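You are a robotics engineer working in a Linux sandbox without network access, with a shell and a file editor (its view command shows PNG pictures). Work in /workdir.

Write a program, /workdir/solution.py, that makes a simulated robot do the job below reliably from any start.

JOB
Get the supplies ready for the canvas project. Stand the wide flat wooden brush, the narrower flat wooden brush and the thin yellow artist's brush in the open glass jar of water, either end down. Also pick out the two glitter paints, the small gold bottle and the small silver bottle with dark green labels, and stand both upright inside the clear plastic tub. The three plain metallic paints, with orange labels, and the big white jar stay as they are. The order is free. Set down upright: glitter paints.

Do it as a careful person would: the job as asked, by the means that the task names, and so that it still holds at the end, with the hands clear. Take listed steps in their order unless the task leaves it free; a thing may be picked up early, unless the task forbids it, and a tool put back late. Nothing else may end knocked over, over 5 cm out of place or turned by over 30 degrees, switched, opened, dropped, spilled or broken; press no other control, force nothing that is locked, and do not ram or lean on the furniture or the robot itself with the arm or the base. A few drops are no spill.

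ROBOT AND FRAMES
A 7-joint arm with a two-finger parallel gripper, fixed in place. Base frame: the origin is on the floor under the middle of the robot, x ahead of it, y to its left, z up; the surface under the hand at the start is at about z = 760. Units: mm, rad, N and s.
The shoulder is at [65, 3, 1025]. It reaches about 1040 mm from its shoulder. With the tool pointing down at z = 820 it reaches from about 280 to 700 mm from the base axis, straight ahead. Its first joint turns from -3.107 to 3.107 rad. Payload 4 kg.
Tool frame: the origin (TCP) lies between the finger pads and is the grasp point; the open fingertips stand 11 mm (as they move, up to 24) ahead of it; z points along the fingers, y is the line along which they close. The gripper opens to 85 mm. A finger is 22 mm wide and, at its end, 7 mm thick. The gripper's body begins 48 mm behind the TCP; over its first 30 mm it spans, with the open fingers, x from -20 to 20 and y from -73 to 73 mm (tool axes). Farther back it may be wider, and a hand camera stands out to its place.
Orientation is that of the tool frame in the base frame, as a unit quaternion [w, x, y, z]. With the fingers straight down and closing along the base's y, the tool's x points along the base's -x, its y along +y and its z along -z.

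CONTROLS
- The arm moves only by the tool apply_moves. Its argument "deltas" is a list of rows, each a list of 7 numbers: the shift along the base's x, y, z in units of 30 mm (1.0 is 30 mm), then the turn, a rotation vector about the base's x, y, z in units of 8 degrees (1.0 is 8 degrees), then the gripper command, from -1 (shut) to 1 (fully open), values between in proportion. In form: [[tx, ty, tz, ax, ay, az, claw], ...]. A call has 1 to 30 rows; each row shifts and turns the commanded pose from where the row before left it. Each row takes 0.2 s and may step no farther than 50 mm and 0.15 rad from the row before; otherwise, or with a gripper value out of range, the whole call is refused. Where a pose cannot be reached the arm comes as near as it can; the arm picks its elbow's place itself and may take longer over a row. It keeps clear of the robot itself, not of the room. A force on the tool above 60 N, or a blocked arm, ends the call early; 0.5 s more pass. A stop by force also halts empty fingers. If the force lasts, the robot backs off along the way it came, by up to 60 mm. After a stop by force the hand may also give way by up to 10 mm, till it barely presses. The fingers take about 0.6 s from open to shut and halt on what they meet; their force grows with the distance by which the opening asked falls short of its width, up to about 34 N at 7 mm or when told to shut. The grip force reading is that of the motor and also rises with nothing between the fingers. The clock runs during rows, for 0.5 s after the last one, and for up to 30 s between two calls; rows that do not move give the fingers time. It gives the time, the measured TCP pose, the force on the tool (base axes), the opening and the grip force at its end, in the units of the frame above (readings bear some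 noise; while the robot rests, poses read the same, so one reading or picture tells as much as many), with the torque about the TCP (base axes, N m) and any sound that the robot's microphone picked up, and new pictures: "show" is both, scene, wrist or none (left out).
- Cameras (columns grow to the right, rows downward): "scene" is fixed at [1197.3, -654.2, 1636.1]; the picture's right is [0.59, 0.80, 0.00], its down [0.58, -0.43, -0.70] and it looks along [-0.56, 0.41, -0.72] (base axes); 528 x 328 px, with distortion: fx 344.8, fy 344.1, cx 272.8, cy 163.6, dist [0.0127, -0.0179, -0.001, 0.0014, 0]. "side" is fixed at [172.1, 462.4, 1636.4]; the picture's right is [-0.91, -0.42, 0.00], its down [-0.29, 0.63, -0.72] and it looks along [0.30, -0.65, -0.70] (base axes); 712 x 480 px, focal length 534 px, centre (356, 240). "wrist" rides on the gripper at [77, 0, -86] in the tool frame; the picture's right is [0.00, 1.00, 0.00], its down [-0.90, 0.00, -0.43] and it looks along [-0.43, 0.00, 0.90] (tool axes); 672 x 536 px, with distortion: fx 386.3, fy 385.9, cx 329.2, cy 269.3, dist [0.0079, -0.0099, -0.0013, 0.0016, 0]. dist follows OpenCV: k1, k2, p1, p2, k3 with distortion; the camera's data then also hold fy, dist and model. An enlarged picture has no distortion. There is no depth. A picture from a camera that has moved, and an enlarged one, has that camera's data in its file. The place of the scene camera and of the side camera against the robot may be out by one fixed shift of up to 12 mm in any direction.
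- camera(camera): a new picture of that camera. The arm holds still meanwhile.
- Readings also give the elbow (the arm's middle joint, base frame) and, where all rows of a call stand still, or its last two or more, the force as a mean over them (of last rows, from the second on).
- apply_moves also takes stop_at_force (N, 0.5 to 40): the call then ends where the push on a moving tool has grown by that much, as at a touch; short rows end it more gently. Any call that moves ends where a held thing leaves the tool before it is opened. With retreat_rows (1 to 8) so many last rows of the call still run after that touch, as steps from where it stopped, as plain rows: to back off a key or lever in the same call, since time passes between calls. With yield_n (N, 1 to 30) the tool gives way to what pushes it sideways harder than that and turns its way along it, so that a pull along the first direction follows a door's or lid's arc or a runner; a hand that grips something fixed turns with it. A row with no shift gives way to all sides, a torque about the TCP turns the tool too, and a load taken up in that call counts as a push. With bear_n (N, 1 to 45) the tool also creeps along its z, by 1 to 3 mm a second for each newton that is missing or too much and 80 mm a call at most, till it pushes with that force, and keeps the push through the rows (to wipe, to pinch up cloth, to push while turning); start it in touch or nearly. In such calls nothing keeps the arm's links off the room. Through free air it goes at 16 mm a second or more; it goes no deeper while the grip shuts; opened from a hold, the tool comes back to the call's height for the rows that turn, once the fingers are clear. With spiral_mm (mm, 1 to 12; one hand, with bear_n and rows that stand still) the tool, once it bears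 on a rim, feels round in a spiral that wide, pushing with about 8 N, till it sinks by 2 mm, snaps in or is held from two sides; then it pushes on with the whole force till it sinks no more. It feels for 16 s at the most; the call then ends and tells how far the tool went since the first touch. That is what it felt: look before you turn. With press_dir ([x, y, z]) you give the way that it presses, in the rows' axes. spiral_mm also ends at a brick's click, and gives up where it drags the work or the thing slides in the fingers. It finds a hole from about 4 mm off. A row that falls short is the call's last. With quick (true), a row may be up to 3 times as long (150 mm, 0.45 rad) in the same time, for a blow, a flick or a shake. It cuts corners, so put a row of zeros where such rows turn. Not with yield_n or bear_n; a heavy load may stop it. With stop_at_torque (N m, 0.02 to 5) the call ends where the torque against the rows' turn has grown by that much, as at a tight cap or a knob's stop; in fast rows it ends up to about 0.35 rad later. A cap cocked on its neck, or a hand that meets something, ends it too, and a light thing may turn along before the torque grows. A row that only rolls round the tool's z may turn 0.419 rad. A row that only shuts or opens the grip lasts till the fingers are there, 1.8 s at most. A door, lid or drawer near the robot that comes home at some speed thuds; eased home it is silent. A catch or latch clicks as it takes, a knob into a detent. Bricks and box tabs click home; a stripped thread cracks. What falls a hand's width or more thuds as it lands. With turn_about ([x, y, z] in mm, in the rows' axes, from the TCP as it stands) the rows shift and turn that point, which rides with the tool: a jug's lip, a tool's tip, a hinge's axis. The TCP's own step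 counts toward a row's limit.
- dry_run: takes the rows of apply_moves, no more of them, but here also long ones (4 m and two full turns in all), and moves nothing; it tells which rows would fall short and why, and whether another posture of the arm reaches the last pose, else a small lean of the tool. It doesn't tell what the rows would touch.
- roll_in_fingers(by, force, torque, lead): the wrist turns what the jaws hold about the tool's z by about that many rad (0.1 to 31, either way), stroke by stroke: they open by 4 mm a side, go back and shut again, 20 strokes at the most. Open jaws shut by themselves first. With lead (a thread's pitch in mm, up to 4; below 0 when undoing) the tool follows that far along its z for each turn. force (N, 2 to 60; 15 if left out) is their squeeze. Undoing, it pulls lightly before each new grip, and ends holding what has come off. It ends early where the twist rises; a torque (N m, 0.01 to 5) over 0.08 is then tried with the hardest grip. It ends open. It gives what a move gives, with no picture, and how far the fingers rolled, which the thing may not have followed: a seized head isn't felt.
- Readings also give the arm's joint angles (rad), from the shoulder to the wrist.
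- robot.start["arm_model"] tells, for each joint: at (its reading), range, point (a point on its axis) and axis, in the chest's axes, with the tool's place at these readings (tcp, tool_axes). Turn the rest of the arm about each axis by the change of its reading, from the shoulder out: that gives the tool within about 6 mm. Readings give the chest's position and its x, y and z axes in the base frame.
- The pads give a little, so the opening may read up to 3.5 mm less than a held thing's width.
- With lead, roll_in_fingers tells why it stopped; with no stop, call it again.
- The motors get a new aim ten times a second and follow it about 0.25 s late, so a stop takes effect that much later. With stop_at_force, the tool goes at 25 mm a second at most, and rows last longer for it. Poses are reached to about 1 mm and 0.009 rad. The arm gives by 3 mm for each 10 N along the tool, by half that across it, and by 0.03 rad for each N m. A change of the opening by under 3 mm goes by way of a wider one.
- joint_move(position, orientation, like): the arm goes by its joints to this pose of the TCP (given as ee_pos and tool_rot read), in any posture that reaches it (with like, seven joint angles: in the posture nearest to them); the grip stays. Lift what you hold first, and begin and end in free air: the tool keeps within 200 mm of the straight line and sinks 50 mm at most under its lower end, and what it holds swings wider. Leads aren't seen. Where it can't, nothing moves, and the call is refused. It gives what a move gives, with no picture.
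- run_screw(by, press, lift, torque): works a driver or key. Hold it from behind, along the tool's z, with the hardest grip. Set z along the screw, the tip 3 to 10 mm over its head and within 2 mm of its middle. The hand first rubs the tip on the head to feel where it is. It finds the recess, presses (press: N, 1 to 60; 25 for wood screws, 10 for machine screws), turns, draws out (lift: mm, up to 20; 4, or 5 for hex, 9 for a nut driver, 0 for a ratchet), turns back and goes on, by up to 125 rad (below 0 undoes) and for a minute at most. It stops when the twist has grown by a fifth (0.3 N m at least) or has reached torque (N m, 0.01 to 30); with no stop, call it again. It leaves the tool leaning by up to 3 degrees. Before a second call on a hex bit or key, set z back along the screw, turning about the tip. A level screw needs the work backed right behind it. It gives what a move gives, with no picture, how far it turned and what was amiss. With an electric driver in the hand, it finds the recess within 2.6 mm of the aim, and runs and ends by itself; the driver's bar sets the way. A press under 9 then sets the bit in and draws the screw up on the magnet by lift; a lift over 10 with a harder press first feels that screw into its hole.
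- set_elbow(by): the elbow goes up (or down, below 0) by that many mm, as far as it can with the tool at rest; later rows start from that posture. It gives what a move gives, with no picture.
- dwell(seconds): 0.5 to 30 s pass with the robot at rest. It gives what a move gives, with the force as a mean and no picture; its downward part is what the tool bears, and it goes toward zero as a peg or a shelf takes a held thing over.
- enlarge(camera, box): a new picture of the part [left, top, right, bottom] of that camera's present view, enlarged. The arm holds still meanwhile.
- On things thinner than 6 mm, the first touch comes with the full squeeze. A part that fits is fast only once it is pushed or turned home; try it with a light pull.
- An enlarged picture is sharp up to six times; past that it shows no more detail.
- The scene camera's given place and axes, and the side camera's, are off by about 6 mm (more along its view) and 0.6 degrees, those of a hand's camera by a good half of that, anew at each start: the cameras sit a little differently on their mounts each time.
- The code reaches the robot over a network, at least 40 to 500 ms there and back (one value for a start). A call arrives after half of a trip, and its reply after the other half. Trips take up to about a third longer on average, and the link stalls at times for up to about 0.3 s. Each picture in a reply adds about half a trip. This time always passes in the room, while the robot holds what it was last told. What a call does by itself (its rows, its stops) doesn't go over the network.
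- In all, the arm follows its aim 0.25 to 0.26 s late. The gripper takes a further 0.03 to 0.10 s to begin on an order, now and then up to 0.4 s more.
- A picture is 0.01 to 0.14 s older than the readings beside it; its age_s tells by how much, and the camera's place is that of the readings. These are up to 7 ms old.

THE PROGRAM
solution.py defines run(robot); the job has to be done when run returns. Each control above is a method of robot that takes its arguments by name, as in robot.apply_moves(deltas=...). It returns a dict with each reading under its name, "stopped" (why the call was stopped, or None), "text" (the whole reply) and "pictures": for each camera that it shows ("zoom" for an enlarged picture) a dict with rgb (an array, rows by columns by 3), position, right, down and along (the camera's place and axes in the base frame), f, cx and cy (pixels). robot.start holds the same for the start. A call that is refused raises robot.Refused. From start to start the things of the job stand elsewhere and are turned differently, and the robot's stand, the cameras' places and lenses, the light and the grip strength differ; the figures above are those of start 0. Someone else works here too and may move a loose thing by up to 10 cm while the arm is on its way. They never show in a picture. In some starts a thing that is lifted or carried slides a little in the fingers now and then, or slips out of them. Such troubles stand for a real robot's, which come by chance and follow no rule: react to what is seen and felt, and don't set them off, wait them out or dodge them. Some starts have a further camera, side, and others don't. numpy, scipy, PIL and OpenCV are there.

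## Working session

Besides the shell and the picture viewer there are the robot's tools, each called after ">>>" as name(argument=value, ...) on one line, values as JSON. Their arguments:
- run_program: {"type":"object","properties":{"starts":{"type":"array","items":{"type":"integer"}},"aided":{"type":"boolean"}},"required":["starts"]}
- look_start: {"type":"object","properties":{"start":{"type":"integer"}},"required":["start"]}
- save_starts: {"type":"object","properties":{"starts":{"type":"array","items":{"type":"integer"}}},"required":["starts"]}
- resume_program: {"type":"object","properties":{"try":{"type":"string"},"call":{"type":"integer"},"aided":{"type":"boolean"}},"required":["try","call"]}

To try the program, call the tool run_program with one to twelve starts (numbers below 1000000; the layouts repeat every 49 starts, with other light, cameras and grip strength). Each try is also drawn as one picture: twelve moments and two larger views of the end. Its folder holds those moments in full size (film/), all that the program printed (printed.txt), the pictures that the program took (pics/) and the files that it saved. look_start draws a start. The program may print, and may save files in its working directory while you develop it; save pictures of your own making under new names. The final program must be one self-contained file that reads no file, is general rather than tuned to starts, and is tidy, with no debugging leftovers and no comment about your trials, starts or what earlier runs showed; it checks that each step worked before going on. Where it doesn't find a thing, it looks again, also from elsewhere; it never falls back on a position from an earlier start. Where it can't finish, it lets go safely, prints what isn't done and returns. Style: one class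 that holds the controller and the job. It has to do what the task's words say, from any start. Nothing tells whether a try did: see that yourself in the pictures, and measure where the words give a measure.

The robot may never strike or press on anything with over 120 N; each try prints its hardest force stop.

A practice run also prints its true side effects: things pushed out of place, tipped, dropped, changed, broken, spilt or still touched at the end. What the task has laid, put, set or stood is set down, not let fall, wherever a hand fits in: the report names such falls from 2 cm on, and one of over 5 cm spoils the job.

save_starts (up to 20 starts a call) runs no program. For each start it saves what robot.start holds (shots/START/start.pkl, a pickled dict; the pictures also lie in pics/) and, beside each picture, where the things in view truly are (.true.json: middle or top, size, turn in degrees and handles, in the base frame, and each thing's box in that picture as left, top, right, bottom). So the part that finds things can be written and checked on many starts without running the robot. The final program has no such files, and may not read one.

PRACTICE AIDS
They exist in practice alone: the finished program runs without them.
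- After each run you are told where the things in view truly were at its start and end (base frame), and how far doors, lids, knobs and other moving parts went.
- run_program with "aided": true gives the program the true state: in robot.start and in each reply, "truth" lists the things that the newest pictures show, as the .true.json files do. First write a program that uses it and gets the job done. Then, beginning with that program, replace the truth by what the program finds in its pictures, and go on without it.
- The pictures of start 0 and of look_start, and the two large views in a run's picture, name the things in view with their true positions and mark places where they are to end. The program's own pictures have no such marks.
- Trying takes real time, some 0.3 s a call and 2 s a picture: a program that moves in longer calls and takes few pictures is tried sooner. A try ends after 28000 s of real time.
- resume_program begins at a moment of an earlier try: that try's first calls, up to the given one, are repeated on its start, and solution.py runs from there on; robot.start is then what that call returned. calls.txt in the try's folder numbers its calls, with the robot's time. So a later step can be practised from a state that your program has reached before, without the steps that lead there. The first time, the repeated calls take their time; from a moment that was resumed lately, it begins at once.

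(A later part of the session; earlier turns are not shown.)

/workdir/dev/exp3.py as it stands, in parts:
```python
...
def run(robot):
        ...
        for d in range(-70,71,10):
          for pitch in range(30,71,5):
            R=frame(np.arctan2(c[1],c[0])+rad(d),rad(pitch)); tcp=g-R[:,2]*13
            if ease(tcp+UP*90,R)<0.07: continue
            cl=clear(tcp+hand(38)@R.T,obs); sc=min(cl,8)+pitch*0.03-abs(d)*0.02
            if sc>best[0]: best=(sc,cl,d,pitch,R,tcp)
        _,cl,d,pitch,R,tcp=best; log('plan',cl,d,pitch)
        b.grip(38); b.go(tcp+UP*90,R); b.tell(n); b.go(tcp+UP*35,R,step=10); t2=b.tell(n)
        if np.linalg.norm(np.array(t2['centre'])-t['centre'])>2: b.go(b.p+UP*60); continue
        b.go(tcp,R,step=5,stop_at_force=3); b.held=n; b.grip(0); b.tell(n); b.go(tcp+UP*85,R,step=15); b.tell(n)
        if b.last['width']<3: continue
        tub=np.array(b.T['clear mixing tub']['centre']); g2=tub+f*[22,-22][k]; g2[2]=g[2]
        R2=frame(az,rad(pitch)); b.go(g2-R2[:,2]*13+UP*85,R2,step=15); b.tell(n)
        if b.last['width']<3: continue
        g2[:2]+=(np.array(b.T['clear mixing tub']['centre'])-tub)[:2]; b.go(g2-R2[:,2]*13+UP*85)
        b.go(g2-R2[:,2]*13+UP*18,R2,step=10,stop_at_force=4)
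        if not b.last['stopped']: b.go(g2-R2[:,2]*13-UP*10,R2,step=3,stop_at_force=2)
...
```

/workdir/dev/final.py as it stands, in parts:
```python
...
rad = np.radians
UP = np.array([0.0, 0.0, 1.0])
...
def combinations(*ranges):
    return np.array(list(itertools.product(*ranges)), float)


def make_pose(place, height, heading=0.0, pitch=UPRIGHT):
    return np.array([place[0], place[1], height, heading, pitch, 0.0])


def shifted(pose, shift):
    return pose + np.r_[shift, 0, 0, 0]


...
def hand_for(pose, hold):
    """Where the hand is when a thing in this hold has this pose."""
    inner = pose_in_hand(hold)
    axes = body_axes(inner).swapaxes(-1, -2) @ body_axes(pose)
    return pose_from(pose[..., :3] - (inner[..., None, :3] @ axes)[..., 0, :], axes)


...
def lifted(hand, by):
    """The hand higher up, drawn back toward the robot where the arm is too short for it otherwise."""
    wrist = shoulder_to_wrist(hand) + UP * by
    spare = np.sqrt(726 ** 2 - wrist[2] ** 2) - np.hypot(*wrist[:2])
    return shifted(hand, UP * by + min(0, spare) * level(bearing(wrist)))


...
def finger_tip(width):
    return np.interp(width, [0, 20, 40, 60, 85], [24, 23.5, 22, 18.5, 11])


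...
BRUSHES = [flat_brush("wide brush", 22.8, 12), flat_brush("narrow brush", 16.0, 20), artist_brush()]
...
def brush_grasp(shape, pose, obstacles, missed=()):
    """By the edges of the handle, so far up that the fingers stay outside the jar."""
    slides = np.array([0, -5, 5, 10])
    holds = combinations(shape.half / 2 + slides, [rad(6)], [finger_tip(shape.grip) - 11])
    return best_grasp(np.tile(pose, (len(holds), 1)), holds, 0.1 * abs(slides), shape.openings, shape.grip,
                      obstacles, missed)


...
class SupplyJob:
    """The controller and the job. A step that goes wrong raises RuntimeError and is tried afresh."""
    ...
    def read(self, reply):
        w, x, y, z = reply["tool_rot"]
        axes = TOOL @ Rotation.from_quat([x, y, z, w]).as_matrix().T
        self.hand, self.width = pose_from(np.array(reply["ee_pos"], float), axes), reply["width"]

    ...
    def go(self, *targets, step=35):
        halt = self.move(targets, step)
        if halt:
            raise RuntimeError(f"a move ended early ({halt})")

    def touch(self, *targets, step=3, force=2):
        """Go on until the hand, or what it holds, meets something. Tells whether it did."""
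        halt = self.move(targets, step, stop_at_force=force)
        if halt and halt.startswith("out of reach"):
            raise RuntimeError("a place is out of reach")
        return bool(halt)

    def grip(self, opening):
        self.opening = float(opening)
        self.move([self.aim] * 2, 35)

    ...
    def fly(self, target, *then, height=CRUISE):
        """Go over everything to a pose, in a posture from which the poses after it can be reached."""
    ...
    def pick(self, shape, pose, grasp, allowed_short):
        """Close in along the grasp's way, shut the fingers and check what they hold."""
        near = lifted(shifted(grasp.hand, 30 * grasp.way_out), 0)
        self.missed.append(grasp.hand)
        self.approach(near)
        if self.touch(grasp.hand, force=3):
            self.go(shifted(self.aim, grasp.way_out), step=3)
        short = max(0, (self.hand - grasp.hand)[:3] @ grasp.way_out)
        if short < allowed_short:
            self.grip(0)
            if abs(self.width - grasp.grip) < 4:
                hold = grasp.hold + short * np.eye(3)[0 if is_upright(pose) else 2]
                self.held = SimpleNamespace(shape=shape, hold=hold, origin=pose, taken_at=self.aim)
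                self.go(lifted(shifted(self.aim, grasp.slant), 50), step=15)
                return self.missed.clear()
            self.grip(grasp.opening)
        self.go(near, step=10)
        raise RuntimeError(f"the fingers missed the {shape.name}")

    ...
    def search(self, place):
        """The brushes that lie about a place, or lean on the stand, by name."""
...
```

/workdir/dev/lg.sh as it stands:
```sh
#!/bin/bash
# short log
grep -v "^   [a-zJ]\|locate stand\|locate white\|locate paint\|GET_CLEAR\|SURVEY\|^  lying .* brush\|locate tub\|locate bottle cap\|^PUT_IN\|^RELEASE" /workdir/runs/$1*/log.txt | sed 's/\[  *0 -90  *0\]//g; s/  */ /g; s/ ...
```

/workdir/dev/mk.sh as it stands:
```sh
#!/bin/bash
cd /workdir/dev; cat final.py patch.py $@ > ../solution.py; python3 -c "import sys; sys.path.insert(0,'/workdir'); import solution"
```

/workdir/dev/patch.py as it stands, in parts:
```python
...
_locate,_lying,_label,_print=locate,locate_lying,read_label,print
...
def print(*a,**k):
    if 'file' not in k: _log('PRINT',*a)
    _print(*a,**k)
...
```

```bash
cd /workdir/dev && cat > x5.py <<'E'
def run(robot):
    job=SupplyJob(robot); sh=BRUSHES[2]; job.jar=make_pose([310,-271],760)
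    job.opening=22.0; job.go(lifted(job.aim,0))
    def truth():
        r=robot.camera(camera='wrist'); t=[t for t in r['truth'] if 'yellow' in t['name']][0]
        return make_pose(t['centre'],t['centre'][2],rad(t['yaw'])+np.pi,0),t
    pose=make_pose([426,21],764,rad(273),0)
    for lean,press,offset,op in ((0,0,45,22),(0,1.5,45,22),(0,3,45,22),(6,1.5,45,22),(6,3,45,22),(0,1.5,45,12),(0,1.5,38,12),(3,2,45,15)):
        job.grip(op)
        hold=np.array([offset,rad(lean),12.85]); hand=hand_for(pose,hold)
        job.fly(shifted(hand,UP*70),hand,height=860)
        pose,t=truth()
        if np.cos(pose[3]-rad(273))<0: pose[3]+=np.pi
        hand=hand_for(pose,hold); job.go(shifted(hand,UP*25))
        job.touch(hand,force=3); z0=job.hand[2]; f0=job._last['wrist_force']
        job.go(shifted(job.aim,-UP*press),step=3); z1=job.hand[2]; f1=job._last['wrist_force']
        job.grip(0); z2=job.hand[2]; w=job.width; f2=job._last['wrist_force']; at=job.aim
        job.go(shifted(at,UP*60),step=15); w2=job.width
        p2,t2=truth()
        _print(lean,press,offset,op,'z',round(z0,1),round(z1,1),round(z2,1),'f',f0[2],f1[2],f2[2],'w',w,w2,'brush below tcp',round(job.hand[2]-p2[2],1),t2['tilt'])
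        job.go(shifted(at,UP*(press+1)),step=8); job.grip(22); job.go(shifted(at,UP*60))
E
bash mk.sh x5.py
```

```text
(no output)
```

>>> resume_program(try="027_start1031", call=422, aided=true)

```text
start 1031: the program ran to its end; ended at 1044 s after 120 calls; force stops 0; side effects: none; picture: runs/028_start1031/film.png
truly, at the start (base frame, mm): wide chip brush middle [686.0, -32.0, 803.0], turned -10.0 degrees; rinsing jar middle [310.0, -271.0, 817.0], turned -60.0 degrees; round display stand middle [904.0, 34.0, 794.0], turned -90.0 degrees; narrow chip brush middle [682.0, 12.0, 806.0], turned -6.0 degrees; yellow artist brush middle [675.0, 36.0, 802.0], turned 0.0 degrees; gold glitter paint bottle middle [1003.0, -35.0, 867.0], turned 67.0 degrees; clear mixing tub middle [843.0, 33.0, 854.0], turned -90.0 degrees; silver glitter paint bottle middle [851.0, 147.0, 867.0], turned -51.0 degrees; drop cloth middle [643.0, 9.0, 763.0]; zip bag middle [723.0, 132.0, 789.0]
truly, at the end (base frame, mm): wide chip brush middle [301.0, -288.0, 852.0], turned 63.0 degrees; rinsing jar middle [310.0, -271.0, 817.0], turned -60.0 degrees; round display stand middle [904.0, 34.0, 794.0], turned -90.0 degrees; narrow chip brush middle [680.0, -24.0, 775.0], turned -30.0 degrees; yellow artist brush middle [437.0, 17.0, 764.0], turned 91.0 degrees; gold glitter paint bottle middle [1003.0, -35.0, 867.0], turned 67.0 degrees; clear mixing tub middle [843.0, 33.0, 854.0], turned -90.0 degrees; silver glitter paint bottle middle [851.0, 147.0, 867.0], turned -51.0 degrees; drop cloth middle [644.0, 9.0, 763.0]; white rag middle [718.0, -151.0, 770.0]; zip bag middle [723.0, 132.0, 789.0]
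truly, parts that move: pearl paint flip lid turns from 0 (shut) to 150 (open) degrees: -0 at the start, -0 to -0 on the way, -0 at the end; gold paint flip lid turns from 0 (shut) to 150 (open) degrees: -0 at the start, -0 to -0 on the way, -0 at the end; silver paint flip lid turns from 0 (shut) to 150 (open) degrees: -0 at the start, -0 to -0 on the way, -0 at the end; silver glitter paint flip lid turns from 0 (shut) to 150 (open) degrees: -0 at the start, -0 to -0 on the way, -0 at the end
0 0 45 22 z 784.0 784.2 784.5 f 1.0 0.0 0.9 w 6.1 6.1 brush below tcp 20.4 41
0 1.5 45 22 z 783.9 783.9 784.2 f 0.8 4.5 4.6 w 5.9 5.9 brush below tcp 20.0 40
0 3 45 22 z 784.3 784.3 784.1 f 0.4 7.1 7.1 w 6.1 6.1 brush below tcp 20.2 35
6 1.5 45 22 z 785.2 785.1 785.2 f -0.6 4.9 4.6 w 6.0 6.0 brush below tcp 21.6 35
6 3 45 22 z 784.8 784.8 785.3 f 1.0 5.6 9.8 w 6.1 6.1 brush below tcp 21.0 34
0 1.5 45 12 z 784.5 784.4 784.4 f 0.7 5.1 5.5 w 6.1 6.1 brush below tcp 20.5 35
0 1.5 38 12 z 784.2 784.1 784.1 f 0.9 4.8 4.9 w 6.4 6.4 brush below tcp 20.5 56
3 2 45 15 z 784.8 784.7 784.6 f 1.2 4.9 5.1 w 6.0 6.0 brush below tcp 20.6 51
```

```bash
cd /workdir/dev && ls -la final.py x5.py && python - <<'E'
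s=open('x5.py').read()
s=s.replace("for lean,press,offset,op in ((0,0,45,22),(0,1.5,45,22),(0,3,45,22),(6,1.5,45,22),(6,3,45,22),(0,1.5,45,12),(0,1.5,38,12),(3,2,45,15)):",
"for n,(lean,press,offset,op) in enumerate(((0,1,45,22),(0,-1,45,22),(0,0,45,22),(0,1,45,22),(6,-1,45,22),(6,0,45,22),(6,1,45,22),(0,0,45,22),(0,1,45,22),(0,-1,45,22),(0,0,45,22),(0,1,45,22))):")
s=s.replace("        job.go(shifted(at,UP*(press+1)),step=8); job.grip(22); job.go(shifted(at,UP*60))",
"""        if n in (0,6,8):
            to={0:[600,140],6:[548,140],8:[640,215]}[n]; pose=make_pose(to,766,rad(273),0); at=hand_for(pose,hold)
            job.go(shifted(at,UP*70))
        job.touch(shifted(at,UP*-3),step=8); job.grip(22); job.go(shifted(at,UP*60))""")
s=s.replace("t2['tilt'])","t2['centre'])")
open('x5.py','w').write(s)
E
bash mk.sh x5.py
```

```text
-rw-r--r-- 1 agent agent 61824 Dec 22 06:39 final.py
-rw-r--r-- 1 agent agent  1390 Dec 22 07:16 x5.py
```

>>> resume_program(try="027_start1031", call=422, aided=true)

```text
start 1031: the program crashed; ended at 983 s after 72 calls; force stops 0; side effects: none; picture: runs/029_start1031/film.png
truly, at the start (base frame, mm): wide chip brush middle [686.0, -32.0, 803.0], turned -10.0 degrees; rinsing jar middle [310.0, -271.0, 817.0], turned -60.0 degrees; round display stand middle [904.0, 34.0, 794.0], turned -90.0 degrees; narrow chip brush middle [682.0, 12.0, 806.0], turned -6.0 degrees; yellow artist brush middle [675.0, 36.0, 802.0], turned 0.0 degrees; gold glitter paint bottle middle [1003.0, -35.0, 867.0], turned 67.0 degrees; clear mixing tub middle [843.0, 33.0, 854.0], turned -90.0 degrees; silver glitter paint bottle middle [851.0, 147.0, 867.0], turned -51.0 degrees; drop cloth middle [643.0, 9.0, 763.0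]; zip bag middle [723.0, 132.0, 789.0]
truly, at the end (base frame, mm): wide chip brush middle [301.0, -288.0, 852.0], turned 63.0 degrees; rinsing jar middle [310.0, -271.0, 817.0], turned -60.0 degrees; round display stand middle [904.0, 34.0, 794.0], turned -90.0 degrees; narrow chip brush middle [676.0, -22.0, 775.0], turned -30.0 degrees; yellow artist brush middle [601.0, 140.0, 765.0], turned 93.0 degrees; gold glitter paint bottle middle [1003.0, -35.0, 867.0], turned 67.0 degrees; clear mixing tub middle [843.0, 33.0, 854.0], turned -90.0 degrees; silver glitter paint bottle middle [851.0, 147.0, 867.0], turned -51.0 degrees; drop cloth middle [641.0, 11.0, 763.0]; zip bag middle [715.0, 128.0, 785.0]; white rag middle [717.0, -147.0, 770.0]; black bottle cap middle [851.0, 147.0, 908.0], turned -51.0 degrees; silver glitter paint flip lid middle [851.0, 147.0, 919.0], turned to -0.0 degrees (shut 0.0, open 150.0); pearl paint bottle middle [886.0, -68.0, 867.0], turned -86.0 degrees; gold paint bottle middle [911.0, -22.0, 867.0], turned -98.0 degrees; black bottle cap middle [886.0, -68.0, 908.0], turned -86.0 degrees
truly, parts that move: silver glitter paint flip lid turns from 0 (shut) to 150 (open) degrees: -0 at the start, -0 to -0 on the way, -0 at the end; pearl paint flip lid turns from 0 (shut) to 150 (open) degrees: -0 at the start, -0 to -0 on the way, -0 at the end; gold paint flip lid turns from 0 (shut) to 150 (open) degrees: -0 at the start, -0 to -0 on the way, -0 at the end
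0 1 45 22 z 784.1 784.1 784.1 f 0.8 2.5 6.1 w 5.7 5.7 brush below tcp 20.5 [439.0, 18.0, 824.0]
0 -1 45 22 z 785.5 786.3 786.3 f 0.9 -0.6 -0.6 w 6.0 5.6 brush below tcp 22.2 [599.0, 140.0, 825.0]
0 0 45 22 z 785.6 785.7 785.8 f 0.2 -0.2 1.0 w 6.0 6.0 brush below tcp 21.5 [603.0, 140.0, 823.0]
0 1 45 22 z 785.5 785.5 785.8 f -0.2 2.8 3.0 w 5.6 5.6 brush below tcp 17.3 [600.0, 140.0, 829.0]
Traceback (most recent call last):
  File "solution.py", line 1321, in run
    job.go(shifted(at,UP*60),step=15); w2=job.width
    ~~~~~~^^^^^^^^^^^^^^^^^^^^^^^^^^^
  File "solution.py", line 740, in go
    raise RuntimeError(f"a move ended early ({halt})")
RuntimeError: a move ended early (stopped in row 3: the held thing left the tool; the commanded pose is now the measured one)
```

```bash
cd /workdir && python - <<'E'
s=open('dev/final.py').read()
a='''    slides = np.array([0, -5, 5, 10])
    holds = combinations(shape.half / 2 + slides, [rad(6)], [finger_tip(shape.grip) - 11])
'''
b='''    slides, lean = np.array([0, -5, 5, 10]), rad(6) if abs(pose[4]) > rad(8) else 0
    holds = combinations(shape.half / 2 + slides, [lean], [finger_tip(shape.grip) - 11])
'''
assert a in s; s=s.replace(a,b)
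a='''        """Close in along the grasp's way, shut the fingers and check what they hold."""
'''
b='''        """Close in along the grasp's way, shut the fingers and check what they hold.

        Fingertips that meet the ground are eased off it, except at a thing so thin that they would ride over it.
        """
'''
assert a in s; s=s.replace(a,b)
a='''        if self.touch(grasp.hand, force=3):
'''
b='''        if self.touch(grasp.hand, force=3) and grasp.grip > 10:
'''
assert a in s; s=s.replace(a,b)
open('dev/final.py','w').write(s)
E
cp dev/final.py dev/final_v8.py; cp dev/final.py solution_fallback.py
echo "DROPS={'yellow brush':2,'narrow brush':1}; DROP_P=0.9; DROP_AT={True:(75,130),False:(20,700)}; SKIP_PAINT=True; CAP_S=2400" > dev/x6.py; bash dev/mk.sh x6.py; awk 'length>120{print FILENAME": "FNR": "length}' dev/final.py; rm solution_fallback.py
```

```text
(no output)
```

>>> run_program(starts=[1046,1044,1055,1031,1037,1052,1040,1057], aided=true)

```text
start 1046: the program ran to its end; ended at 654 s after 315 calls; force stops 0; side effects: none; picture: runs/030_start1046/film.png
truly, at the start (base frame, mm): wide chip brush middle [686.0, -132.0, 803.0], turned -10.0 degrees; rinsing jar middle [378.0, -50.0, 817.0], turned 42.0 degrees; round display stand middle [904.0, -66.0, 794.0], turned -90.0 degrees; narrow chip brush middle [682.0, -88.0, 806.0], turned -6.0 degrees; yellow artist brush middle [675.0, -64.0, 802.0], turned 0.0 degrees; gold glitter paint bottle middle [865.0, 43.0, 867.0], turned -93.0 degrees; clear mixing tub middle [843.0, -67.0, 854.0], turned -90.0 degrees; silver glitter paint bottle middle [889.0, 12.0, 867.0], turned -76.0 degrees; small white canvas middle [600.0, -575.0, 768.0], turned -90.0 degrees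; white rag middle [718.0, -251.0, 770.0]
truly, at the end (base frame, mm): wide chip brush middle [379.0, -71.0, 852.0], turned 96.0 degrees; rinsing jar middle [378.0, -50.0, 817.0], turned 42.0 degrees; round display stand middle [904.0, -66.0, 794.0], turned -90.0 degrees; narrow chip brush middle [389.0, -61.0, 853.0], turned 117.0 degrees; yellow artist brush middle [378.0, -47.0, 847.0], turned 94.0 degrees; gold glitter paint bottle middle [865.0, 43.0, 867.0], turned -93.0 degrees; clear mixing tub middle [843.0, -67.0, 854.0], turned -90.0 degrees; silver glitter paint bottle middle [889.0, 12.0, 867.0], turned -76.0 degrees; drop cloth middle [643.0, -91.0, 763.0]
truly, parts that move: pearl paint flip lid turns from 0 (shut) to 150 (open) degrees: -0 at the start, -0 to -0 on the way, -0 at the end; gold paint flip lid turns from 0 (shut) to 150 (open) degrees: -0 at the start, -0 to -0 on the way, -0 at the end; silver paint flip lid turns from 0 (shut) to 150 (open) degrees: -0 at the start, -0 to -0 on the way, -0 at the end; silver glitter paint flip lid turns from 0 (shut) to 150 (open) degrees: -0 at the start, -0 to -0 on the way, -0 at the end; gold glitter paint flip lid turns from 0 (shut) to 150 (open) degrees: -0 at the start, -0 to -0 on the way, -0 at the end
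Setback: the narrow brush slipped out of the fingers
Setback: the yellow brush slipped out of the fingers
Setback: the yellow brush slipped out of the fingers
Done.

start 1044: the program ran to its end; ended at 804 s after 339 calls; force stops 0; side effects: none; picture: runs/030_start1044/film.png
truly, at the start (base frame, mm): wide chip brush middle [686.0, -132.0, 803.0], turned -10.0 degrees; rinsing jar middle [402.0, -203.0, 817.0], turned -63.0 degrees; round display stand middle [904.0, -66.0, 794.0], turned -90.0 degrees; narrow chip brush middle [682.0, -88.0, 806.0], turned -6.0 degrees; yellow artist brush middle [675.0, -64.0, 802.0], turned 0.0 degrees; gold glitter paint bottle middle [865.0, 43.0, 867.0], turned -93.0 degrees; clear mixing tub middle [843.0, -67.0, 854.0], turned -90.0 degrees; silver glitter paint bottle middle [889.0, 12.0, 867.0], turned -76.0 degrees
truly, at the end (base frame, mm): wide chip brush middle [401.0, -223.0, 852.0], turned 85.0 degrees; rinsing jar middle [402.0, -203.0, 817.0], turned -63.0 degrees; round display stand middle [904.0, -66.0, 794.0], turned -90.0 degrees; narrow chip brush middle [401.0, -214.0, 852.0], turned 85.0 degrees; yellow artist brush middle [403.0, -199.0, 847.0], turned 83.0 degrees; gold glitter paint bottle middle [865.0, 43.0, 867.0], turned -93.0 degrees; clear mixing tub middle [843.0, -67.0, 854.0], turned -90.0 degrees; silver glitter paint bottle middle [889.0, 12.0, 867.0], turned -76.0 degrees
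truly, parts that move: pearl paint flip lid turns from 0 (shut) to 150 (open) degrees: -0 at the start, -0 to -0 on the way, -0 at the end; gold paint flip lid turns from 0 (shut) to 150 (open) degrees: -0 at the start, -0 to -0 on the way, -0 at the end; silver paint flip lid turns from 0 (shut) to 150 (open) degrees: -0 at the start, -0 to -0 on the way, -0 at the end; silver glitter paint flip lid turns from 0 (shut) to 150 (open) degrees: -0 at the start, -0 to -0 on the way, -0 at the end; gold glitter paint flip lid turns from 0 (shut) to 150 (open) degrees: -0 at the start, -0 to -0 on the way, -0 at the end
Setback: the narrow brush slipped out of the fingers
Setback: the yellow brush slipped out of the fingers
Setback: the yellow brush slipped out of the fingers
Done.

start 1055: the program ran to its end; ended at 1161 s after 450 calls; force stops 0; side effects: none; picture: runs/030_start1055/film.png
truly, at the start (base frame, mm): wide chip brush middle [427.0, -543.0, 803.0], turned -55.0 degrees; rinsing jar middle [11.0, -493.0, 817.0], turned 178.0 degrees; round display stand middle [628.0, -650.0, 794.0], turned -135.0 degrees; narrow chip brush middle [455.0, -509.0, 806.0], turned -51.0 degrees; yellow artist brush middle [467.0, -487.0, 802.0], turned -45.0 degrees; gold glitter paint bottle middle [678.0, -546.0, 867.0], turned -138.0 degrees; clear mixing tub middle [585.0, -608.0, 854.0], turned -135.0 degrees; silver glitter paint bottle middle [673.0, -585.0, 867.0], turned -121.0 degrees
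truly, at the end (base frame, mm): wide chip brush middle [-5.0, -502.0, 851.0], turned 32.0 degrees; rinsing jar middle [11.0, -493.0, 817.0], turned 178.0 degrees; round display stand middle [628.0, -650.0, 794.0], turned -135.0 degrees; narrow chip brush middle [440.0, -530.0, 765.0], turned -88.0 degrees; yellow artist brush middle [477.0, -478.0, 802.0], turned -49.0 degrees; gold glitter paint bottle middle [678.0, -546.0, 867.0], turned -138.0 degrees; clear mixing tub middle [585.0, -608.0, 854.0], turned -135.0 degrees; silver glitter paint bottle middle [673.0, -585.0, 867.0], turned -121.0 degrees; zip bag middle [570.0, -453.0, 789.0]; gold glitter paint flip lid middle [678.0, -546.0, 919.0], turned to -0.0 degrees (shut 0.0, open 150.0); drop cloth middle [426.0, -483.0, 763.0]; black bottle cap middle [678.0, -546.0, 908.0], turned -138.0 degrees; silver glitter paint flip lid middle [673.0, -585.0, 919.0], turned to -0.0 degrees (shut 0.0, open 150.0); black bottle cap middle [673.0, -585.0, 908.0], turned -121.0 degrees; pearl paint flip lid middle [543.0, -709.0, 919.0], turned to -0.0 degrees (shut 0.0, open 150.0); gold paint flip lid middle [593.0, -695.0, 919.0], turned to -0.0 degrees (shut 0.0, open 150.0)
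truly, parts that move: pearl paint flip lid turns from 0 (shut) to 150 (open) degrees: -0 at the start, -0 to -0 on the way, -0 at the end; gold paint flip lid turns from 0 (shut) to 150 (open) degrees: -0 at the start, -0 to -0 on the way, -0 at the end; silver paint flip lid turns from 0 (shut) to 150 (open) degrees: -0 at the start, -0 to -0 on the way, -0 at the end; silver glitter paint flip lid turns from 0 (shut) to 150 (open) degrees: -0 at the start, -0 to -0 on the way, -0 at the end; gold glitter paint flip lid turns from 0 (shut) to 150 (open) degrees: -0 at the start, -0 to -0 on the way, -0 at the end
Setback: the fingers missed the narrow brush
Not done: the narrow brush is not in the jar; the yellow brush is not in the jar.

start 1031: the program ran to its end; ended at 693 s after 324 calls; force stops 0; side effects: narrow brush was dropped, not set down; art brush was dropped, not set down; picture: runs/030_start1031/film.png
truly, at the start (base frame, mm): wide chip brush middle [686.0, -32.0, 803.0], turned -10.0 degrees; rinsing jar middle [310.0, -271.0, 817.0], turned -60.0 degrees; round display stand middle [904.0, 34.0, 794.0], turned -90.0 degrees; narrow chip brush middle [682.0, 12.0, 806.0], turned -6.0 degrees; yellow artist brush middle [675.0, 36.0, 802.0], turned 0.0 degrees; gold glitter paint bottle middle [1003.0, -35.0, 867.0], turned 67.0 degrees; clear mixing tub middle [843.0, 33.0, 854.0], turned -90.0 degrees; silver glitter paint bottle middle [851.0, 147.0, 867.0], turned -51.0 degrees; drop cloth middle [643.0, 9.0, 763.0]; zip bag middle [723.0, 132.0, 789.0]
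truly, at the end (base frame, mm): wide chip brush middle [302.0, -290.0, 852.0], turned 64.0 degrees; rinsing jar middle [310.0, -271.0, 817.0], turned -60.0 degrees; round display stand middle [904.0, 34.0, 794.0], turned -90.0 degrees; narrow chip brush middle [305.0, -281.0, 851.0], turned 66.0 degrees; yellow artist brush middle [310.0, -268.0, 848.0], turned 62.0 degrees; gold glitter paint bottle middle [1003.0, -35.0, 867.0], turned 67.0 degrees; clear mixing tub middle [843.0, 33.0, 854.0], turned -90.0 degrees; silver glitter paint bottle middle [851.0, 147.0, 867.0], turned -51.0 degrees
truly, parts that move: pearl paint flip lid turns from 0 (shut) to 150 (open) degrees: -0 at the start, -0 to -0 on the way, -0 at the end; gold paint flip lid turns from 0 (shut) to 150 (open) degrees: -0 at the start, -0 to -0 on the way, -0 at the end; silver paint flip lid turns from 0 (shut) to 150 (open) degrees: -0 at the start, -0 to -0 on the way, -0 at the end; silver glitter paint flip lid turns from 0 (shut) to 150 (open) degrees: -0 at the start, -0 to -0 on the way, -0 at the end
Setback: the narrow brush slipped out of the fingers
Setback: the yellow brush slipped out of the fingers
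Setback: the yellow brush slipped out of the fingers
Done.

start 1037: the program ran to its end; ended at 749 s after 354 calls; force stops 0; side effects: narrow brush was dropped, not set down; art brush was dropped, not set down; picture: runs/030_start1037/film.png
truly, at the start (base frame, mm): wide chip brush middle [686.0, -32.0, 803.0], turned -10.0 degrees; rinsing jar middle [286.0, -331.0, 817.0], turned 84.0 degrees; round display stand middle [904.0, 34.0, 794.0], turned -90.0 degrees; narrow chip brush middle [682.0, 12.0, 806.0], turned -6.0 degrees; yellow artist brush middle [675.0, 36.0, 802.0], turned 0.0 degrees; gold glitter paint bottle middle [865.0, 143.0, 867.0], turned -93.0 degrees; clear mixing tub middle [843.0, 33.0, 854.0], turned -90.0 degrees; silver glitter paint bottle middle [889.0, 112.0, 867.0], turned -76.0 degrees
truly, at the end (base frame, mm): wide chip brush middle [277.0, -349.0, 852.0], turned 61.0 degrees; rinsing jar middle [286.0, -331.0, 817.0], turned 84.0 degrees; round display stand middle [904.0, 34.0, 794.0], turned -90.0 degrees; narrow chip brush middle [280.0, -341.0, 852.0], turned 61.0 degrees; yellow artist brush middle [285.0, -327.0, 849.0], turned 59.0 degrees; gold glitter paint bottle middle [865.0, 143.0, 867.0], turned -93.0 degrees; clear mixing tub middle [843.0, 33.0, 854.0], turned -90.0 degrees; silver glitter paint bottle middle [889.0, 112.0, 867.0], turned -76.0 degrees; pearl paint flip lid middle [885.0, -68.0, 919.0], turned to -0.0 degrees (shut 0.0, open 150.0); black bottle cap middle [886.0, -68.0, 908.0], turned -86.0 degrees; gold paint flip lid middle [911.0, -22.0, 919.0], turned to -0.0 degrees (shut 0.0, open 150.0); black bottle cap middle [911.0, -22.0, 908.0], turned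 -98.0 degrees; silver paint flip lid middle [930.0, -85.0, 919.0], turned to -0.0 degrees (shut 0.0, open 150.0); black bottle cap middle [930.0, -85.0, 908.0], turned -70.0 degrees; brown jar lid middle [961.0, 60.0, 945.0], turned -89.0 degrees; pearl paint bottle middle [886.0, -68.0, 867.0], turned -86.0 degrees
truly, parts that move: pearl paint flip lid turns from 0 (shut) to 150 (open) degrees: -0 at the start, -0 to -0 on the way, -0 at the end; gold paint flip lid turns from 0 (shut) to 150 (open) degrees: -0 at the start, -0 to -0 on the way, -0 at the end; silver paint flip lid turns from 0 (shut) to 150 (open) degrees: -0 at the start, -0 to -0 on the way, -0 at the end; silver glitter paint flip lid turns from 0 (shut) to 150 (open) degrees: -0 at the start, -0 to -0 on the way, -0 at the end; gold glitter paint flip lid turns from 0 (shut) to 150 (open) degrees: -0 at the start, -0 to -0 on the way, -0 at the end
Setback: the narrow brush slipped out of the fingers
Setback: the yellow brush slipped out of the fingers
Setback: the yellow brush slipped out of the fingers
Done.

start 1052: the program ran to its end; ended at 619 s after 285 calls; force stops 0; side effects: none; picture: runs/030_start1052/film.png
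truly, at the start (base frame, mm): wide chip brush middle [686.0, -132.0, 803.0], turned -10.0 degrees; rinsing jar middle [385.0, -392.0, 817.0], turned 45.0 degrees; round display stand middle [904.0, -66.0, 794.0], turned -90.0 degrees; narrow chip brush middle [682.0, -88.0, 806.0], turned -6.0 degrees; yellow artist brush middle [675.0, -64.0, 802.0], turned 0.0 degrees; gold glitter paint bottle middle [865.0, 43.0, 867.0], turned -93.0 degrees; clear mixing tub middle [843.0, -67.0, 854.0], turned -90.0 degrees; silver glitter paint bottle middle [889.0, 12.0, 867.0], turned -76.0 degrees
truly, at the end (base frame, mm): wide chip brush middle [380.0, -412.0, 852.0], turned 79.0 degrees; rinsing jar middle [385.0, -392.0, 817.0], turned 45.0 degrees; round display stand middle [904.0, -66.0, 794.0], turned -90.0 degrees; narrow chip brush middle [382.0, -403.0, 851.0], turned 79.0 degrees; yellow artist brush middle [386.0, -389.0, 847.0], turned 80.0 degrees; gold glitter paint bottle middle [865.0, 43.0, 867.0], turned -93.0 degrees; clear mixing tub middle [843.0, -67.0, 854.0], turned -90.0 degrees; silver glitter paint bottle middle [889.0, 12.0, 867.0], turned -76.0 degrees
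truly, parts that move: pearl paint flip lid turns from 0 (shut) to 150 (open) degrees: -0 at the start, -0 to -0 on the way, -0 at the end; gold paint flip lid turns from 0 (shut) to 150 (open) degrees: -0 at the start, -0 to -0 on the way, -0 at the end; silver paint flip lid turns from 0 (shut) to 150 (open) degrees: -0 at the start, -0 to -0 on the way, -0 at the end; silver glitter paint flip lid turns from 0 (shut) to 150 (open) degrees: -0 at the start, -0 to -0 on the way, -0 at the end; gold glitter paint flip lid turns from 0 (shut) to 150 (open) degrees: -0 at the start, -0 to -0 on the way, -0 at the end
Setback: the narrow brush slipped out of the fingers
Setback: the yellow brush slipped out of the fingers
Done.

start 1040: the program ran to its end; ended at 721 s after 330 calls; force stops 0; side effects: none; picture: runs/030_start1040/film.png
truly, at the start (base frame, mm): wide chip brush middle [686.0, -82.0, 803.0], turned -10.0 degrees; rinsing jar middle [381.0, -14.0, 817.0], turned -57.0 degrees; round display stand middle [904.0, -16.0, 794.0], turned -90.0 degrees; narrow chip brush middle [682.0, -38.0, 806.0], turned -6.0 degrees; yellow artist brush middle [675.0, -14.0, 802.0], turned 0.0 degrees; gold glitter paint bottle middle [865.0, 93.0, 867.0], turned -93.0 degrees; clear mixing tub middle [843.0, -17.0, 854.0], turned -90.0 degrees; silver glitter paint bottle middle [889.0, 62.0, 867.0], turned -76.0 degrees
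truly, at the end (base frame, mm): wide chip brush middle [384.0, -34.0, 852.0], turned 103.0 degrees; rinsing jar middle [381.0, -14.0, 817.0], turned -57.0 degrees; round display stand middle [904.0, -16.0, 794.0], turned -90.0 degrees; narrow chip brush middle [383.0, -25.0, 852.0], turned 102.0 degrees; yellow artist brush middle [383.0, -11.0, 850.0], turned 105.0 degrees; gold glitter paint bottle middle [865.0, 93.0, 867.0], turned -93.0 degrees; clear mixing tub middle [843.0, -17.0, 854.0], turned -90.0 degrees; silver glitter paint bottle middle [889.0, 62.0, 867.0], turned -76.0 degrees; pearl paint flip lid middle [885.0, -118.0, 919.0], turned to -0.0 degrees (shut 0.0, open 150.0); gold paint flip lid middle [911.0, -72.0, 919.0], turned to -0.0 degrees (shut 0.0, open 150.0); black bottle cap middle [886.0, -118.0, 908.0], turned -86.0 degrees; black bottle cap middle [911.0, -72.0, 908.0], turned -98.0 degrees; silver paint flip lid middle [930.0, -135.0, 919.0], turned to -0.0 degrees (shut 0.0, open 150.0); black bottle cap middle [930.0, -135.0, 908.0], turned -70.0 degrees; brown jar lid middle [961.0, 10.0, 945.0], turned -89.0 degrees; pearl paint bottle middle [886.0, -118.0, 867.0], turned -86.0 degrees
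truly, parts that move: pearl paint flip lid turns from 0 (shut) to 150 (open) degrees: -0 at the start, -0 to -0 on the way, -0 at the end; gold paint flip lid turns from 0 (shut) to 150 (open) degrees: -0 at the start, -0 to -0 on the way, -0 at the end; silver paint flip lid turns from 0 (shut) to 150 (open) degrees: -0 at the start, -0 to -0 on the way, -0 at the end; silver glitter paint flip lid turns from 0 (shut) to 150 (open) degrees: -0 at the start, -0 to -0 on the way, -0 at the end; gold glitter paint flip lid turns from 0 (shut) to 150 (open) degrees: -0 at the start, -0 to -0 on the way, -0 at the end
Setback: the narrow brush slipped out of the fingers
Setback: the yellow brush slipped out of the fingers
Setback: the yellow brush slipped out of the fingers
Done.

start 1057: the program ran to its end; ended at 895 s after 393 calls; force stops 0; side effects: art brush was dropped, not set down; picture: runs/030_start1057/film.png
truly, at the start (base frame, mm): wide chip brush middle [686.0, -32.0, 803.0], turned -10.0 degrees; rinsing jar middle [262.0, -399.0, 817.0], turned -150.0 degrees; round display stand middle [904.0, 34.0, 794.0], turned -90.0 degrees; narrow chip brush middle [682.0, 12.0, 806.0], turned -6.0 degrees; yellow artist brush middle [675.0, 36.0, 802.0], turned 0.0 degrees; gold glitter paint bottle middle [865.0, 143.0, 867.0], turned -93.0 degrees; clear mixing tub middle [843.0, 33.0, 854.0], turned -90.0 degrees; silver glitter paint bottle middle [889.0, 112.0, 867.0], turned -76.0 degrees
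truly, at the end (base frame, mm): wide chip brush middle [251.0, -416.0, 852.0], turned 59.0 degrees; rinsing jar middle [262.0, -399.0, 817.0], turned -150.0 degrees; round display stand middle [904.0, 34.0, 794.0], turned -90.0 degrees; narrow chip brush middle [257.0, -409.0, 852.0], turned 60.0 degrees; yellow artist brush middle [322.0, -460.0, 764.0], turned 57.0 degrees; gold glitter paint bottle middle [865.0, 143.0, 867.0], turned -93.0 degrees; clear mixing tub middle [843.0, 33.0, 854.0], turned -90.0 degrees; silver glitter paint bottle middle [889.0, 112.0, 867.0], turned -76.0 degrees; sponge middle [600.0, -600.0, 776.0]; small white canvas middle [600.0, -475.0, 768.0], turned -90.0 degrees; wooden stir stick middle [600.0, -655.0, 761.0], turned -2.0 degrees
truly, parts that move: pearl paint flip lid turns from 0 (shut) to 150 (open) degrees: -0 at the start, -0 to -0 on the way, -0 at the end; gold paint flip lid turns from 0 (shut) to 150 (open) degrees: -0 at the start, -0 to -0 on the way, -0 at the end; silver paint flip lid turns from 0 (shut) to 150 (open) degrees: -0 at the start, -0 to -0 on the way, -0 at the end; silver glitter paint flip lid turns from 0 (shut) to 150 (open) degrees: -0 at the start, -0 to -0 on the way, -0 at the end; gold glitter paint flip lid turns from 0 (shut) to 150 (open) degrees: -0 at the start, -0 to -0 on the way, -0 at the end
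Setback: the narrow brush slipped out of the fingers
Setback: the yellow brush slipped out of the fingers
Setback: the yellow brush slipped out of the fingers
Not done: the yellow brush is not in the jar.
```

```bash
cd /workdir; bash dev/lg.sh 030_start1055 190 | head -70
```

```text
 locate water jar [14.5 -491.3 760,] [0.86, 0.86, 0.86, 0.37, 0.29, 0.25, 0.21]
SEARCH [466,-478.] {'wide': '[427.8 -541.7 802.6] [125 24 -18]', 'yellow': '[468.4 -485.1 801.7] [135 26 0]', 'narrow': '[456,-507.3 806.1] [129 26 -10]'}
 locate wide [427.3 -542.2 802.6] [125 24 -18] [1.96, 1.96]
PICK wide [427.8 -541.7 802.6] [125 24 -18] room 3.6 open 32 hold [48.5 0.1 12.42] hand [395.5 -502.9 793.5] [123 29 -19]
HOLD 48.5 6.0 12.6
 locate water jar [11.4 -493,760,] [0.86, 0.86, 0.35, 0.29, 0.27, 0.26]
HOLD 48.5 8.0 12.6
SEARCH [11,-493.] {}
SEARCH [466,-478.] {'yellow': '[468.5 -485.3 801.9] [135 26 0]', 'narrow': '[456,-506.9 806,] [129 26 -9]'}
DRAG [422.2 -475,814.2] [128 32 -10] 0 room 50.0 [35,0.1 28,] [-20,-16,0.]
SEARCH [466,-478.] {'yellow': '[468.6 -484.8 802.1] [135 27 0]', 'narrow': '[452,-509,805.2] [123 25 -16]'}
DRAG [419.2 -475.8 813.3] [121 31 -17] 0 room 50.0 [35,0.1 28,] [-22,-14,0.]
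SEARCH [466,-478.] {'yellow': '[468.3 -484.3 802,] [135 27 0]', 'narrow': '[449.1 -514.1 804,] [118 24 -21]'}
DRAG [417.3 -479.7 812.2] [116 30 -22] 0 room 50.0 [35,0.1 28,] [-23,-12,0.]
SEARCH [466,-478.] {'yellow': '[468,-482.1 801.7] [133 26 0]', 'narrow': '[438.3 -523,799.6] [107 21 -30]'}
 locate narrow [437.2 -523.8 799.6] [106 21 -30] [2.0, 2.0]
PICK narrow [438.3 -523,799.6] [107 21 -30] room 2.3 open 32 hold [43.5 0.1 12.42] hand [418.8 -481.2 793.5] [103 26 -31]
PRINT Setback: the fingers missed the narrow
SEARCH [466,-478.] {'yellow': '[470.6 -476.1 800.2] [129 26 0]', 'narrow': '[439.7 -528.9 767.3] [92 -5 0]'}
DRAG [435.2 -463.8 801.1] [92 1 0] 0 room 8.1 [65,0.1 28,] [-26,-1,0.]
SEARCH [466,-478.] {'yellow': '[470.8 -476.3 801.1] [129 25 0]', 'narrow': '[439.7 -528.9 768.2] [92 -5 0]'}
DRAG [436.4 -493.9 799.5] [92 1 0] 0 room 4.3 [35,0.1 28,] [-26,-1,0.]
SEARCH [466,-478.] {'yellow': '[470.5 -475.8 800.9] [129 25 0]', 'narrow': '[439.8 -528.6 768.2] [92 -5 0]'}
DRAG [436.5 -493.6 799.5] [92 1 0] 0 room 4.5 [35,0.1 28,] [-26,-1,0.]
SEARCH [466,-478.] {'yellow': '[470.6 -476.2 801.8] [129 25 0]', 'narrow': '[439.7 -528.6 768.2] [92 -5 0]'}
DRAG [436.3 -493.4 799.3] [92 1 0] 0 room 3.4 [35,0.1 28,] [-26,-1,0.]
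SEARCH [466,-478.] {'yellow': '[470.7 -476.1 801,] [129 25 0]', 'narrow': '[439.7 -528.6 768.4] [92 -5 0]'}
DRAG [443,-439.1 810,] [129 31 0] 0 room 50.0 [35,0.1 28,] [20,16,-0.]
SEARCH [466,-478.] {'yellow': '[472.1 -476.1 801.1] [128 25 0]', 'narrow': '[439.6 -528.9 767.6] [92 -5 0]'}
DRAG [444.9 -438.7 809.9] [128 31 0] 0 room 50.0 [35,0.1 28,] [20,16,-0.]
SEARCH [466,-478.] {'yellow': '[473,-476,800.7] [128 26 0]', 'narrow': '[439.6 -528.9 767,] [92 -5 0]'}
DRAG [445.9 -438.4 809.3] [128 32 0] 0 room 50.0 [35,0.1 28,] [20,16,-0.]
SEARCH [466,-478.] {'yellow': '[474,-476.4 801.6] [128 26 0]', 'narrow': '[439.5 -528.2 767.8] [92 -4 0]'}
DRAG [446.8 -438.8 810,] [128 32 0] 0 room 50.0 [35,0.1 28,] [20,16,-0.]
SEARCH [466,-478.] {'yellow': '[476.1 -476.9 800.9] [129 26 0]', 'narrow': '[439.8 -528.9 765.9] [92 -4 0]'}
DRAG [448.5 -439.6 809,] [129 32 0] 0 room 50.0 [35,0.1 28,] [20,16,-0.]
SEARCH [466,-478.] {'yellow': '[476.4 -476.7 801.8] [129 26 0]', 'narrow': '[439.7 -528.7 767.4] [92 -4 0]'}
DRAG [449,-439.2 809.9] [129 32 0] 0 room 50.0 [35,0.1 28,] [20,16,-0.]
SEARCH [466,-478.] {'yellow': '[476.2 -476.8 801,] [129 27 0]', 'narrow': '[439.8 -528.5 767.3] [92 -5 0]'}
DRAG [448.3 -439.6 808.7] [129 33 0] 0 room 50.0 [35,0.1 28,] [20,16,-0.]
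SEARCH [466,-478.] {'yellow': '[476.4 -476.9 801.7] [130 27 0]', 'narrow': '[439.6 -528.6 767.8] [92 -4 0]'}
DRAG [448.3 -439.8 809.4] [130 33 0] 0 room 50.0 [35,0.1 28,] [20,17,-0.]
PRINT Not done: the narrow is not in the jar; the yellow is not in the jar.
END real 1851
```

```bash
cd /workdir && bash dev/lg.sh 030_start1057 190 | tail -32
```

```text
SEARCH [630,4.] {'yellow': '[671.4 39.1 800.6] [179 25 0]', 'narrow': '[668.4 -10.6 800,] [174 22 -10]'}
 locate narrow [671.6 -10.9 800,] [174 22 -10] [1.9, 1.9]
PICK narrow [668.4 -10.6 800,] [174 22 -10] room 12.1 open 32 hold [48.5 0.1 12.42] hand [617.7 -7.9 792.7] [173 28 -11]
HOLD 39.5 10.0 12.5
 locate water jar [262.9 -398.8 760,] [0.75, 0.43, 0.22, 0.22, 0.2, 0.17]
HOLD 39.5 12.0 12.5
SEARCH [263,-399.] {}
SEARCH [669,26.] {'yellow': '[670.8 39,800.3] [179 26 0]'}
 locate yellow [671.4 38.3 800.3] [179 26 0] [2.04, 2.04]
PICK yellow [670.8 39,800.3] [179 26 0] room 50.0 open 22 hold [45,0.1 12.85] hand [623.5 39.1 791.6] [179 32 0]
DROP INJECTED row 8
PRINT Setback: the yellow slipped out of the fingers
SEARCH [364,-397.] {'yellow': '[502.8 -237.2 767.4] [23 -1 0]'}
SEARCH [503,-237.] {'yellow': '[545,-219.8 767.6] [202 -1 0]'}
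 locate yellow [544.2 -219.9 767.6] [202 -1 0] [2.19, 2.19]
PICK yellow [545,-219.8 767.6] [202 -1 0] room 50.0 open 22 hold [45,0,12.85] hand [503.5 -236.5 781.5] [-158 -1 0]
DROP INJECTED row 7
PRINT Setback: the yellow slipped out of the fingers
SEARCH [364,-396.] {'yellow': '[294.2 -445.6 763.9] [247 2 0]'}
DRAG [269.7 -509.8 789.8] [-113 8 0] 0 room 20.8 [65,0.1 28,] [24,-10,0.]
SEARCH [364,-396.] {'yellow': '[296.3 -445.6 763.7] [247 2 0]'}
DRAG [271.2 -509.7 789.4] [-113 8 0] 0 room 20.2 [65,0.1 28,] [24,-10,0.]
SEARCH [364,-396.] {'yellow': '[301.5 -448.2 763.5] [245 1 0]'}
DRAG [274.4 -511,790.5] [-115 7 0] 0 room 15.5 [65,0.1 28,] [24,-11,0.]
SEARCH [364,-396.] {'yellow': '[306.3 -450.8 763.8] [243 2 0]'}
DRAG [277.1 -513.2 789.3] [-117 8 0] 0 room 18.0 [65,0.1 28,] [23,-12,0.]
SEARCH [364,-396.] {'yellow': '[310.8 -453.6 763.6] [242 1 0]'}
DRAG [280,-514.9 789.8] [-118 7 0] 0 room 16.1 [65,0.1 28,] [23,-12,0.]
SEARCH [364,-396.] {'yellow': '[316.5 -455.8 763.4] [239 2 0]'}
DRAG [290.2 -503.1 789,] [-121 8 0] 0 room 6.6 [50,0.1 28,] [22,-13,0.]
PRINT Not done: the yellow is not in the jar.
END real 1521
```

```bash
cd /workdir && python - <<'E'
import glob,re
for d in sorted(glob.glob('runs/019*')+glob.glob('runs/020*')+glob.glob('runs/025*')+glob.glob('runs/027*')+glob.glob('runs/030*')):
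    try: L=open(d+'/log.txt').read().split('\n')
    except: continue
    out=[]
    for l in L:
        if l.startswith('PICK') and 'brush' in l: out.append('%s %s/%s'%(l.split()[1][0],re.search(r'room (\S+)',l).group(1),re.search(r'open (\S+)',l).group(1)))
        if l.startswith('DRAG') and re.search(r'\] 0 room',l): out.append('D')
        if l.startswith('PRINT Set') and 'brush' in l: out.append('!')
    print(d[5:8],d[-4:],*out)
E
bash dev/lg.sh 027_start1055 190 | grep "SEARCH\|DRAG\|PICK" | sed -n 5,12p; bash dev/lg.sh 025_start1046 190 | grep "SEARCH\|DRAG\|PICK" | sed -n 4,9p
```

```text
019 1029 w 3.5/32 D n 2.6/32 y 50.0/22
019 1031 w 4.1/32 D n 3.7/32 y 50.0/22
019 1032 w 4.0/32 D D n 0.6/28 y 50.0/22
019 1041 w 4.0/32 D n 5.2/32 y 50.0/22
019 1045 w 2.9/28 D D D n 0.6/28 y 50.0/22
019 1051 w 3.7/32 D n 2.0/28 y 40.1/22
020 1030 w 3.6/32 w 23.6/32 D D n 1.7/32 y 50.0/22
020 1033 w 4.1/32 D n 3.1/32 y 50.0/22
020 1034 w 4.2/32 D n 3.2/32 y 50.0/22
020 1035 w 2.9/32 D n 3.3/28 y 50.0/22
020 1036 w 4.0/32 D D n 0.9/32 y 50.0/22
020 1037 w 3.1/32 D n 5.2/32 y 50.0/22
020 1038 w 3.8/32 D n 3.1/32 y 29.9/22
020 1039 w 3.1/32 D n 2.7/28 y 50.0/22
020 1040 w 4.2/32 D n 2.7/32 y 12.6/22
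020 1042 w 3.5/32 D n 1.5/28 y 50.0/22
020 1043 w 4.3/32 D D n 3.3/32 y 32.1/22
020 1044 w 4.0/32 D n 2.9/32 y 46.9/22
025 1046 w 3.3/32 D n 4.1/32 y 15.2/22
025 1047 w 3.6/32 D n 2.5/28 y 50.0/22
025 1048 w 3.4/32 D n 1.6/32 y 50.0/22
025 1049 w 3.7/32 D n 2.1/32 y 50.0/22
025 1050 w 3.8/32 D n 1.7/28 y 50.0/22
025 1052 w 4.2/32 D n 1.7/28 y 50.0/22
025 1053 w 4.4/32 D D n 1.3/28 y 50.0/22
025 1054 w 3.9/32 D n 2.1/32 y 50.0/22
025 1055 w 4.3/32 D n 1.6/28 y 50.0/22
025 1056 w 3.9/32 D n 2.8/32 y 50.0/22
025 1057 w 4.1/32 D n 4.8/32 y 50.0/22
025 1058 w 3.6/32 D n 3.3/32 y 50.0/22
027 1031 w 2.7/32 w 50.0/32 D D D n 1.6/28 n 50.0/32 y 50.0/22 y 50.0/22 ! y 50.0/22 ! y 50.0/22 ! y 50.0/22 !
027 1044 w 4.2/32 w 50.0/32 D n 3.1/32 n 50.0/32 y 42.3/22 y 50.0/22 ! y 50.0/22 !
027 1046 w 3.7/32 w 50.0/32 D D n 1.2/28 n 50.0/32 y 15.9/22 y 50.0/22 ! y 50.0/22 !
027 1055 w 2.3/32 w 50.0/32 D n 2.0/28 n 50.0/32 y 50.0/22 y 50.0/22 ! y 50.0/22 ! y 50.0/22
030 1031 w 2.5/32 D n 2.0/32 ! n 39.1/32 y 50.0/22 ! y 50.0/22 ! y 50.0/22
030 1037 w 4.1/28 D n 8.1/32 ! D n 2.1/32 y 50.0/22 ! y 48.0/22 !
030 1040 w 3.8/32 D n 5.8/32 ! n 4.1/32 y 12.7/22 ! y 13.0/22 !
030 1044 w 3.8/32 D D D n 1.8/28 ! n 5.7/32 y 50.0/22 ! y 50.0/22 ! y 50.0/22
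030 1046 w 3.5/32 D n 2.6/32 ! y 15.3/22 ! y 15.7/22 ! y 15.5/22
030 1052 w 3.8/32 D n 2.0/32 ! n 43.3/32 y 50.0/22 ! y 50.0/22
030 1055 w 3.6/32 D D D n 2.3/32 ! D D D D D D D D D D D D
030 1057 w 4.3/32 D n 4.1/32 ! n 12.1/32 y 50.0/22 ! y 50.0/22 ! D D D D D D
SEARCH [12,-493.] {}
SEARCH [465,-478.] {'yellow': '[468.1 -485.2 801.4] [135 26 0]', 'narrow': '[455.4 -507.1 805.9] [129 26 -10]'}
DRAG [420.9 -475.7 814,] [128 32 -11] 0 room 50.0 [35,0.1 28,] [-20,-16,0.]
SEARCH [465,-478.] {'yellow': '[466.9 -483.9 801.5] [135 26 0]', 'narrow': '[448.4 -513.2 805.5] [127 26 -14]'}
PICK narrow [448.4 -513.2 805.5] [127 26 -14] room 2.0 open 28 hold [43.5 0.1 12.42] hand [418.4 -478.8 796.9] [125 31 -15]
SEARCH [269,-342.] {'narrow': '[300.8 -310,762.7] [224 -1 0]'}
PICK narrow [300.8 -310,762.7] [224 -1 0] room 50.0 open 32 hold [48.5 0.1 12.42] hand [265.1 -344.3 776.2] [-136 5 0]
SEARCH [11,-493.] {}
SEARCH [671,-52.] {'narrow': '[681.8 -88.7 805.8] [174 26 -9]', 'yellow': '[675,-64.4 801.9] [180 27 0]'}
DRAG [635.2 -90.5 813.8] [173 32 -10] 0 room 16.9 [35,0.1 28,] [-3,-26,0.]
SEARCH [671,-52.] {'yellow': '[674.4 -64.6 802,] [180 27 0]', 'narrow': '[684.6 -101.4 806.6] [177 26 -11]'}
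PICK narrow [684.6 -101.4 806.6] [177 26 -11] room 4.1 open 32 hold [48.5 0.1 12.42] hand [634.5 -101.2 795.4] [176 32 -12]
SEARCH [380,-52.] {}
SEARCH [671,-52.] {'yellow': '[674.5 -64.5 801.9] [180 26 0]'}
```

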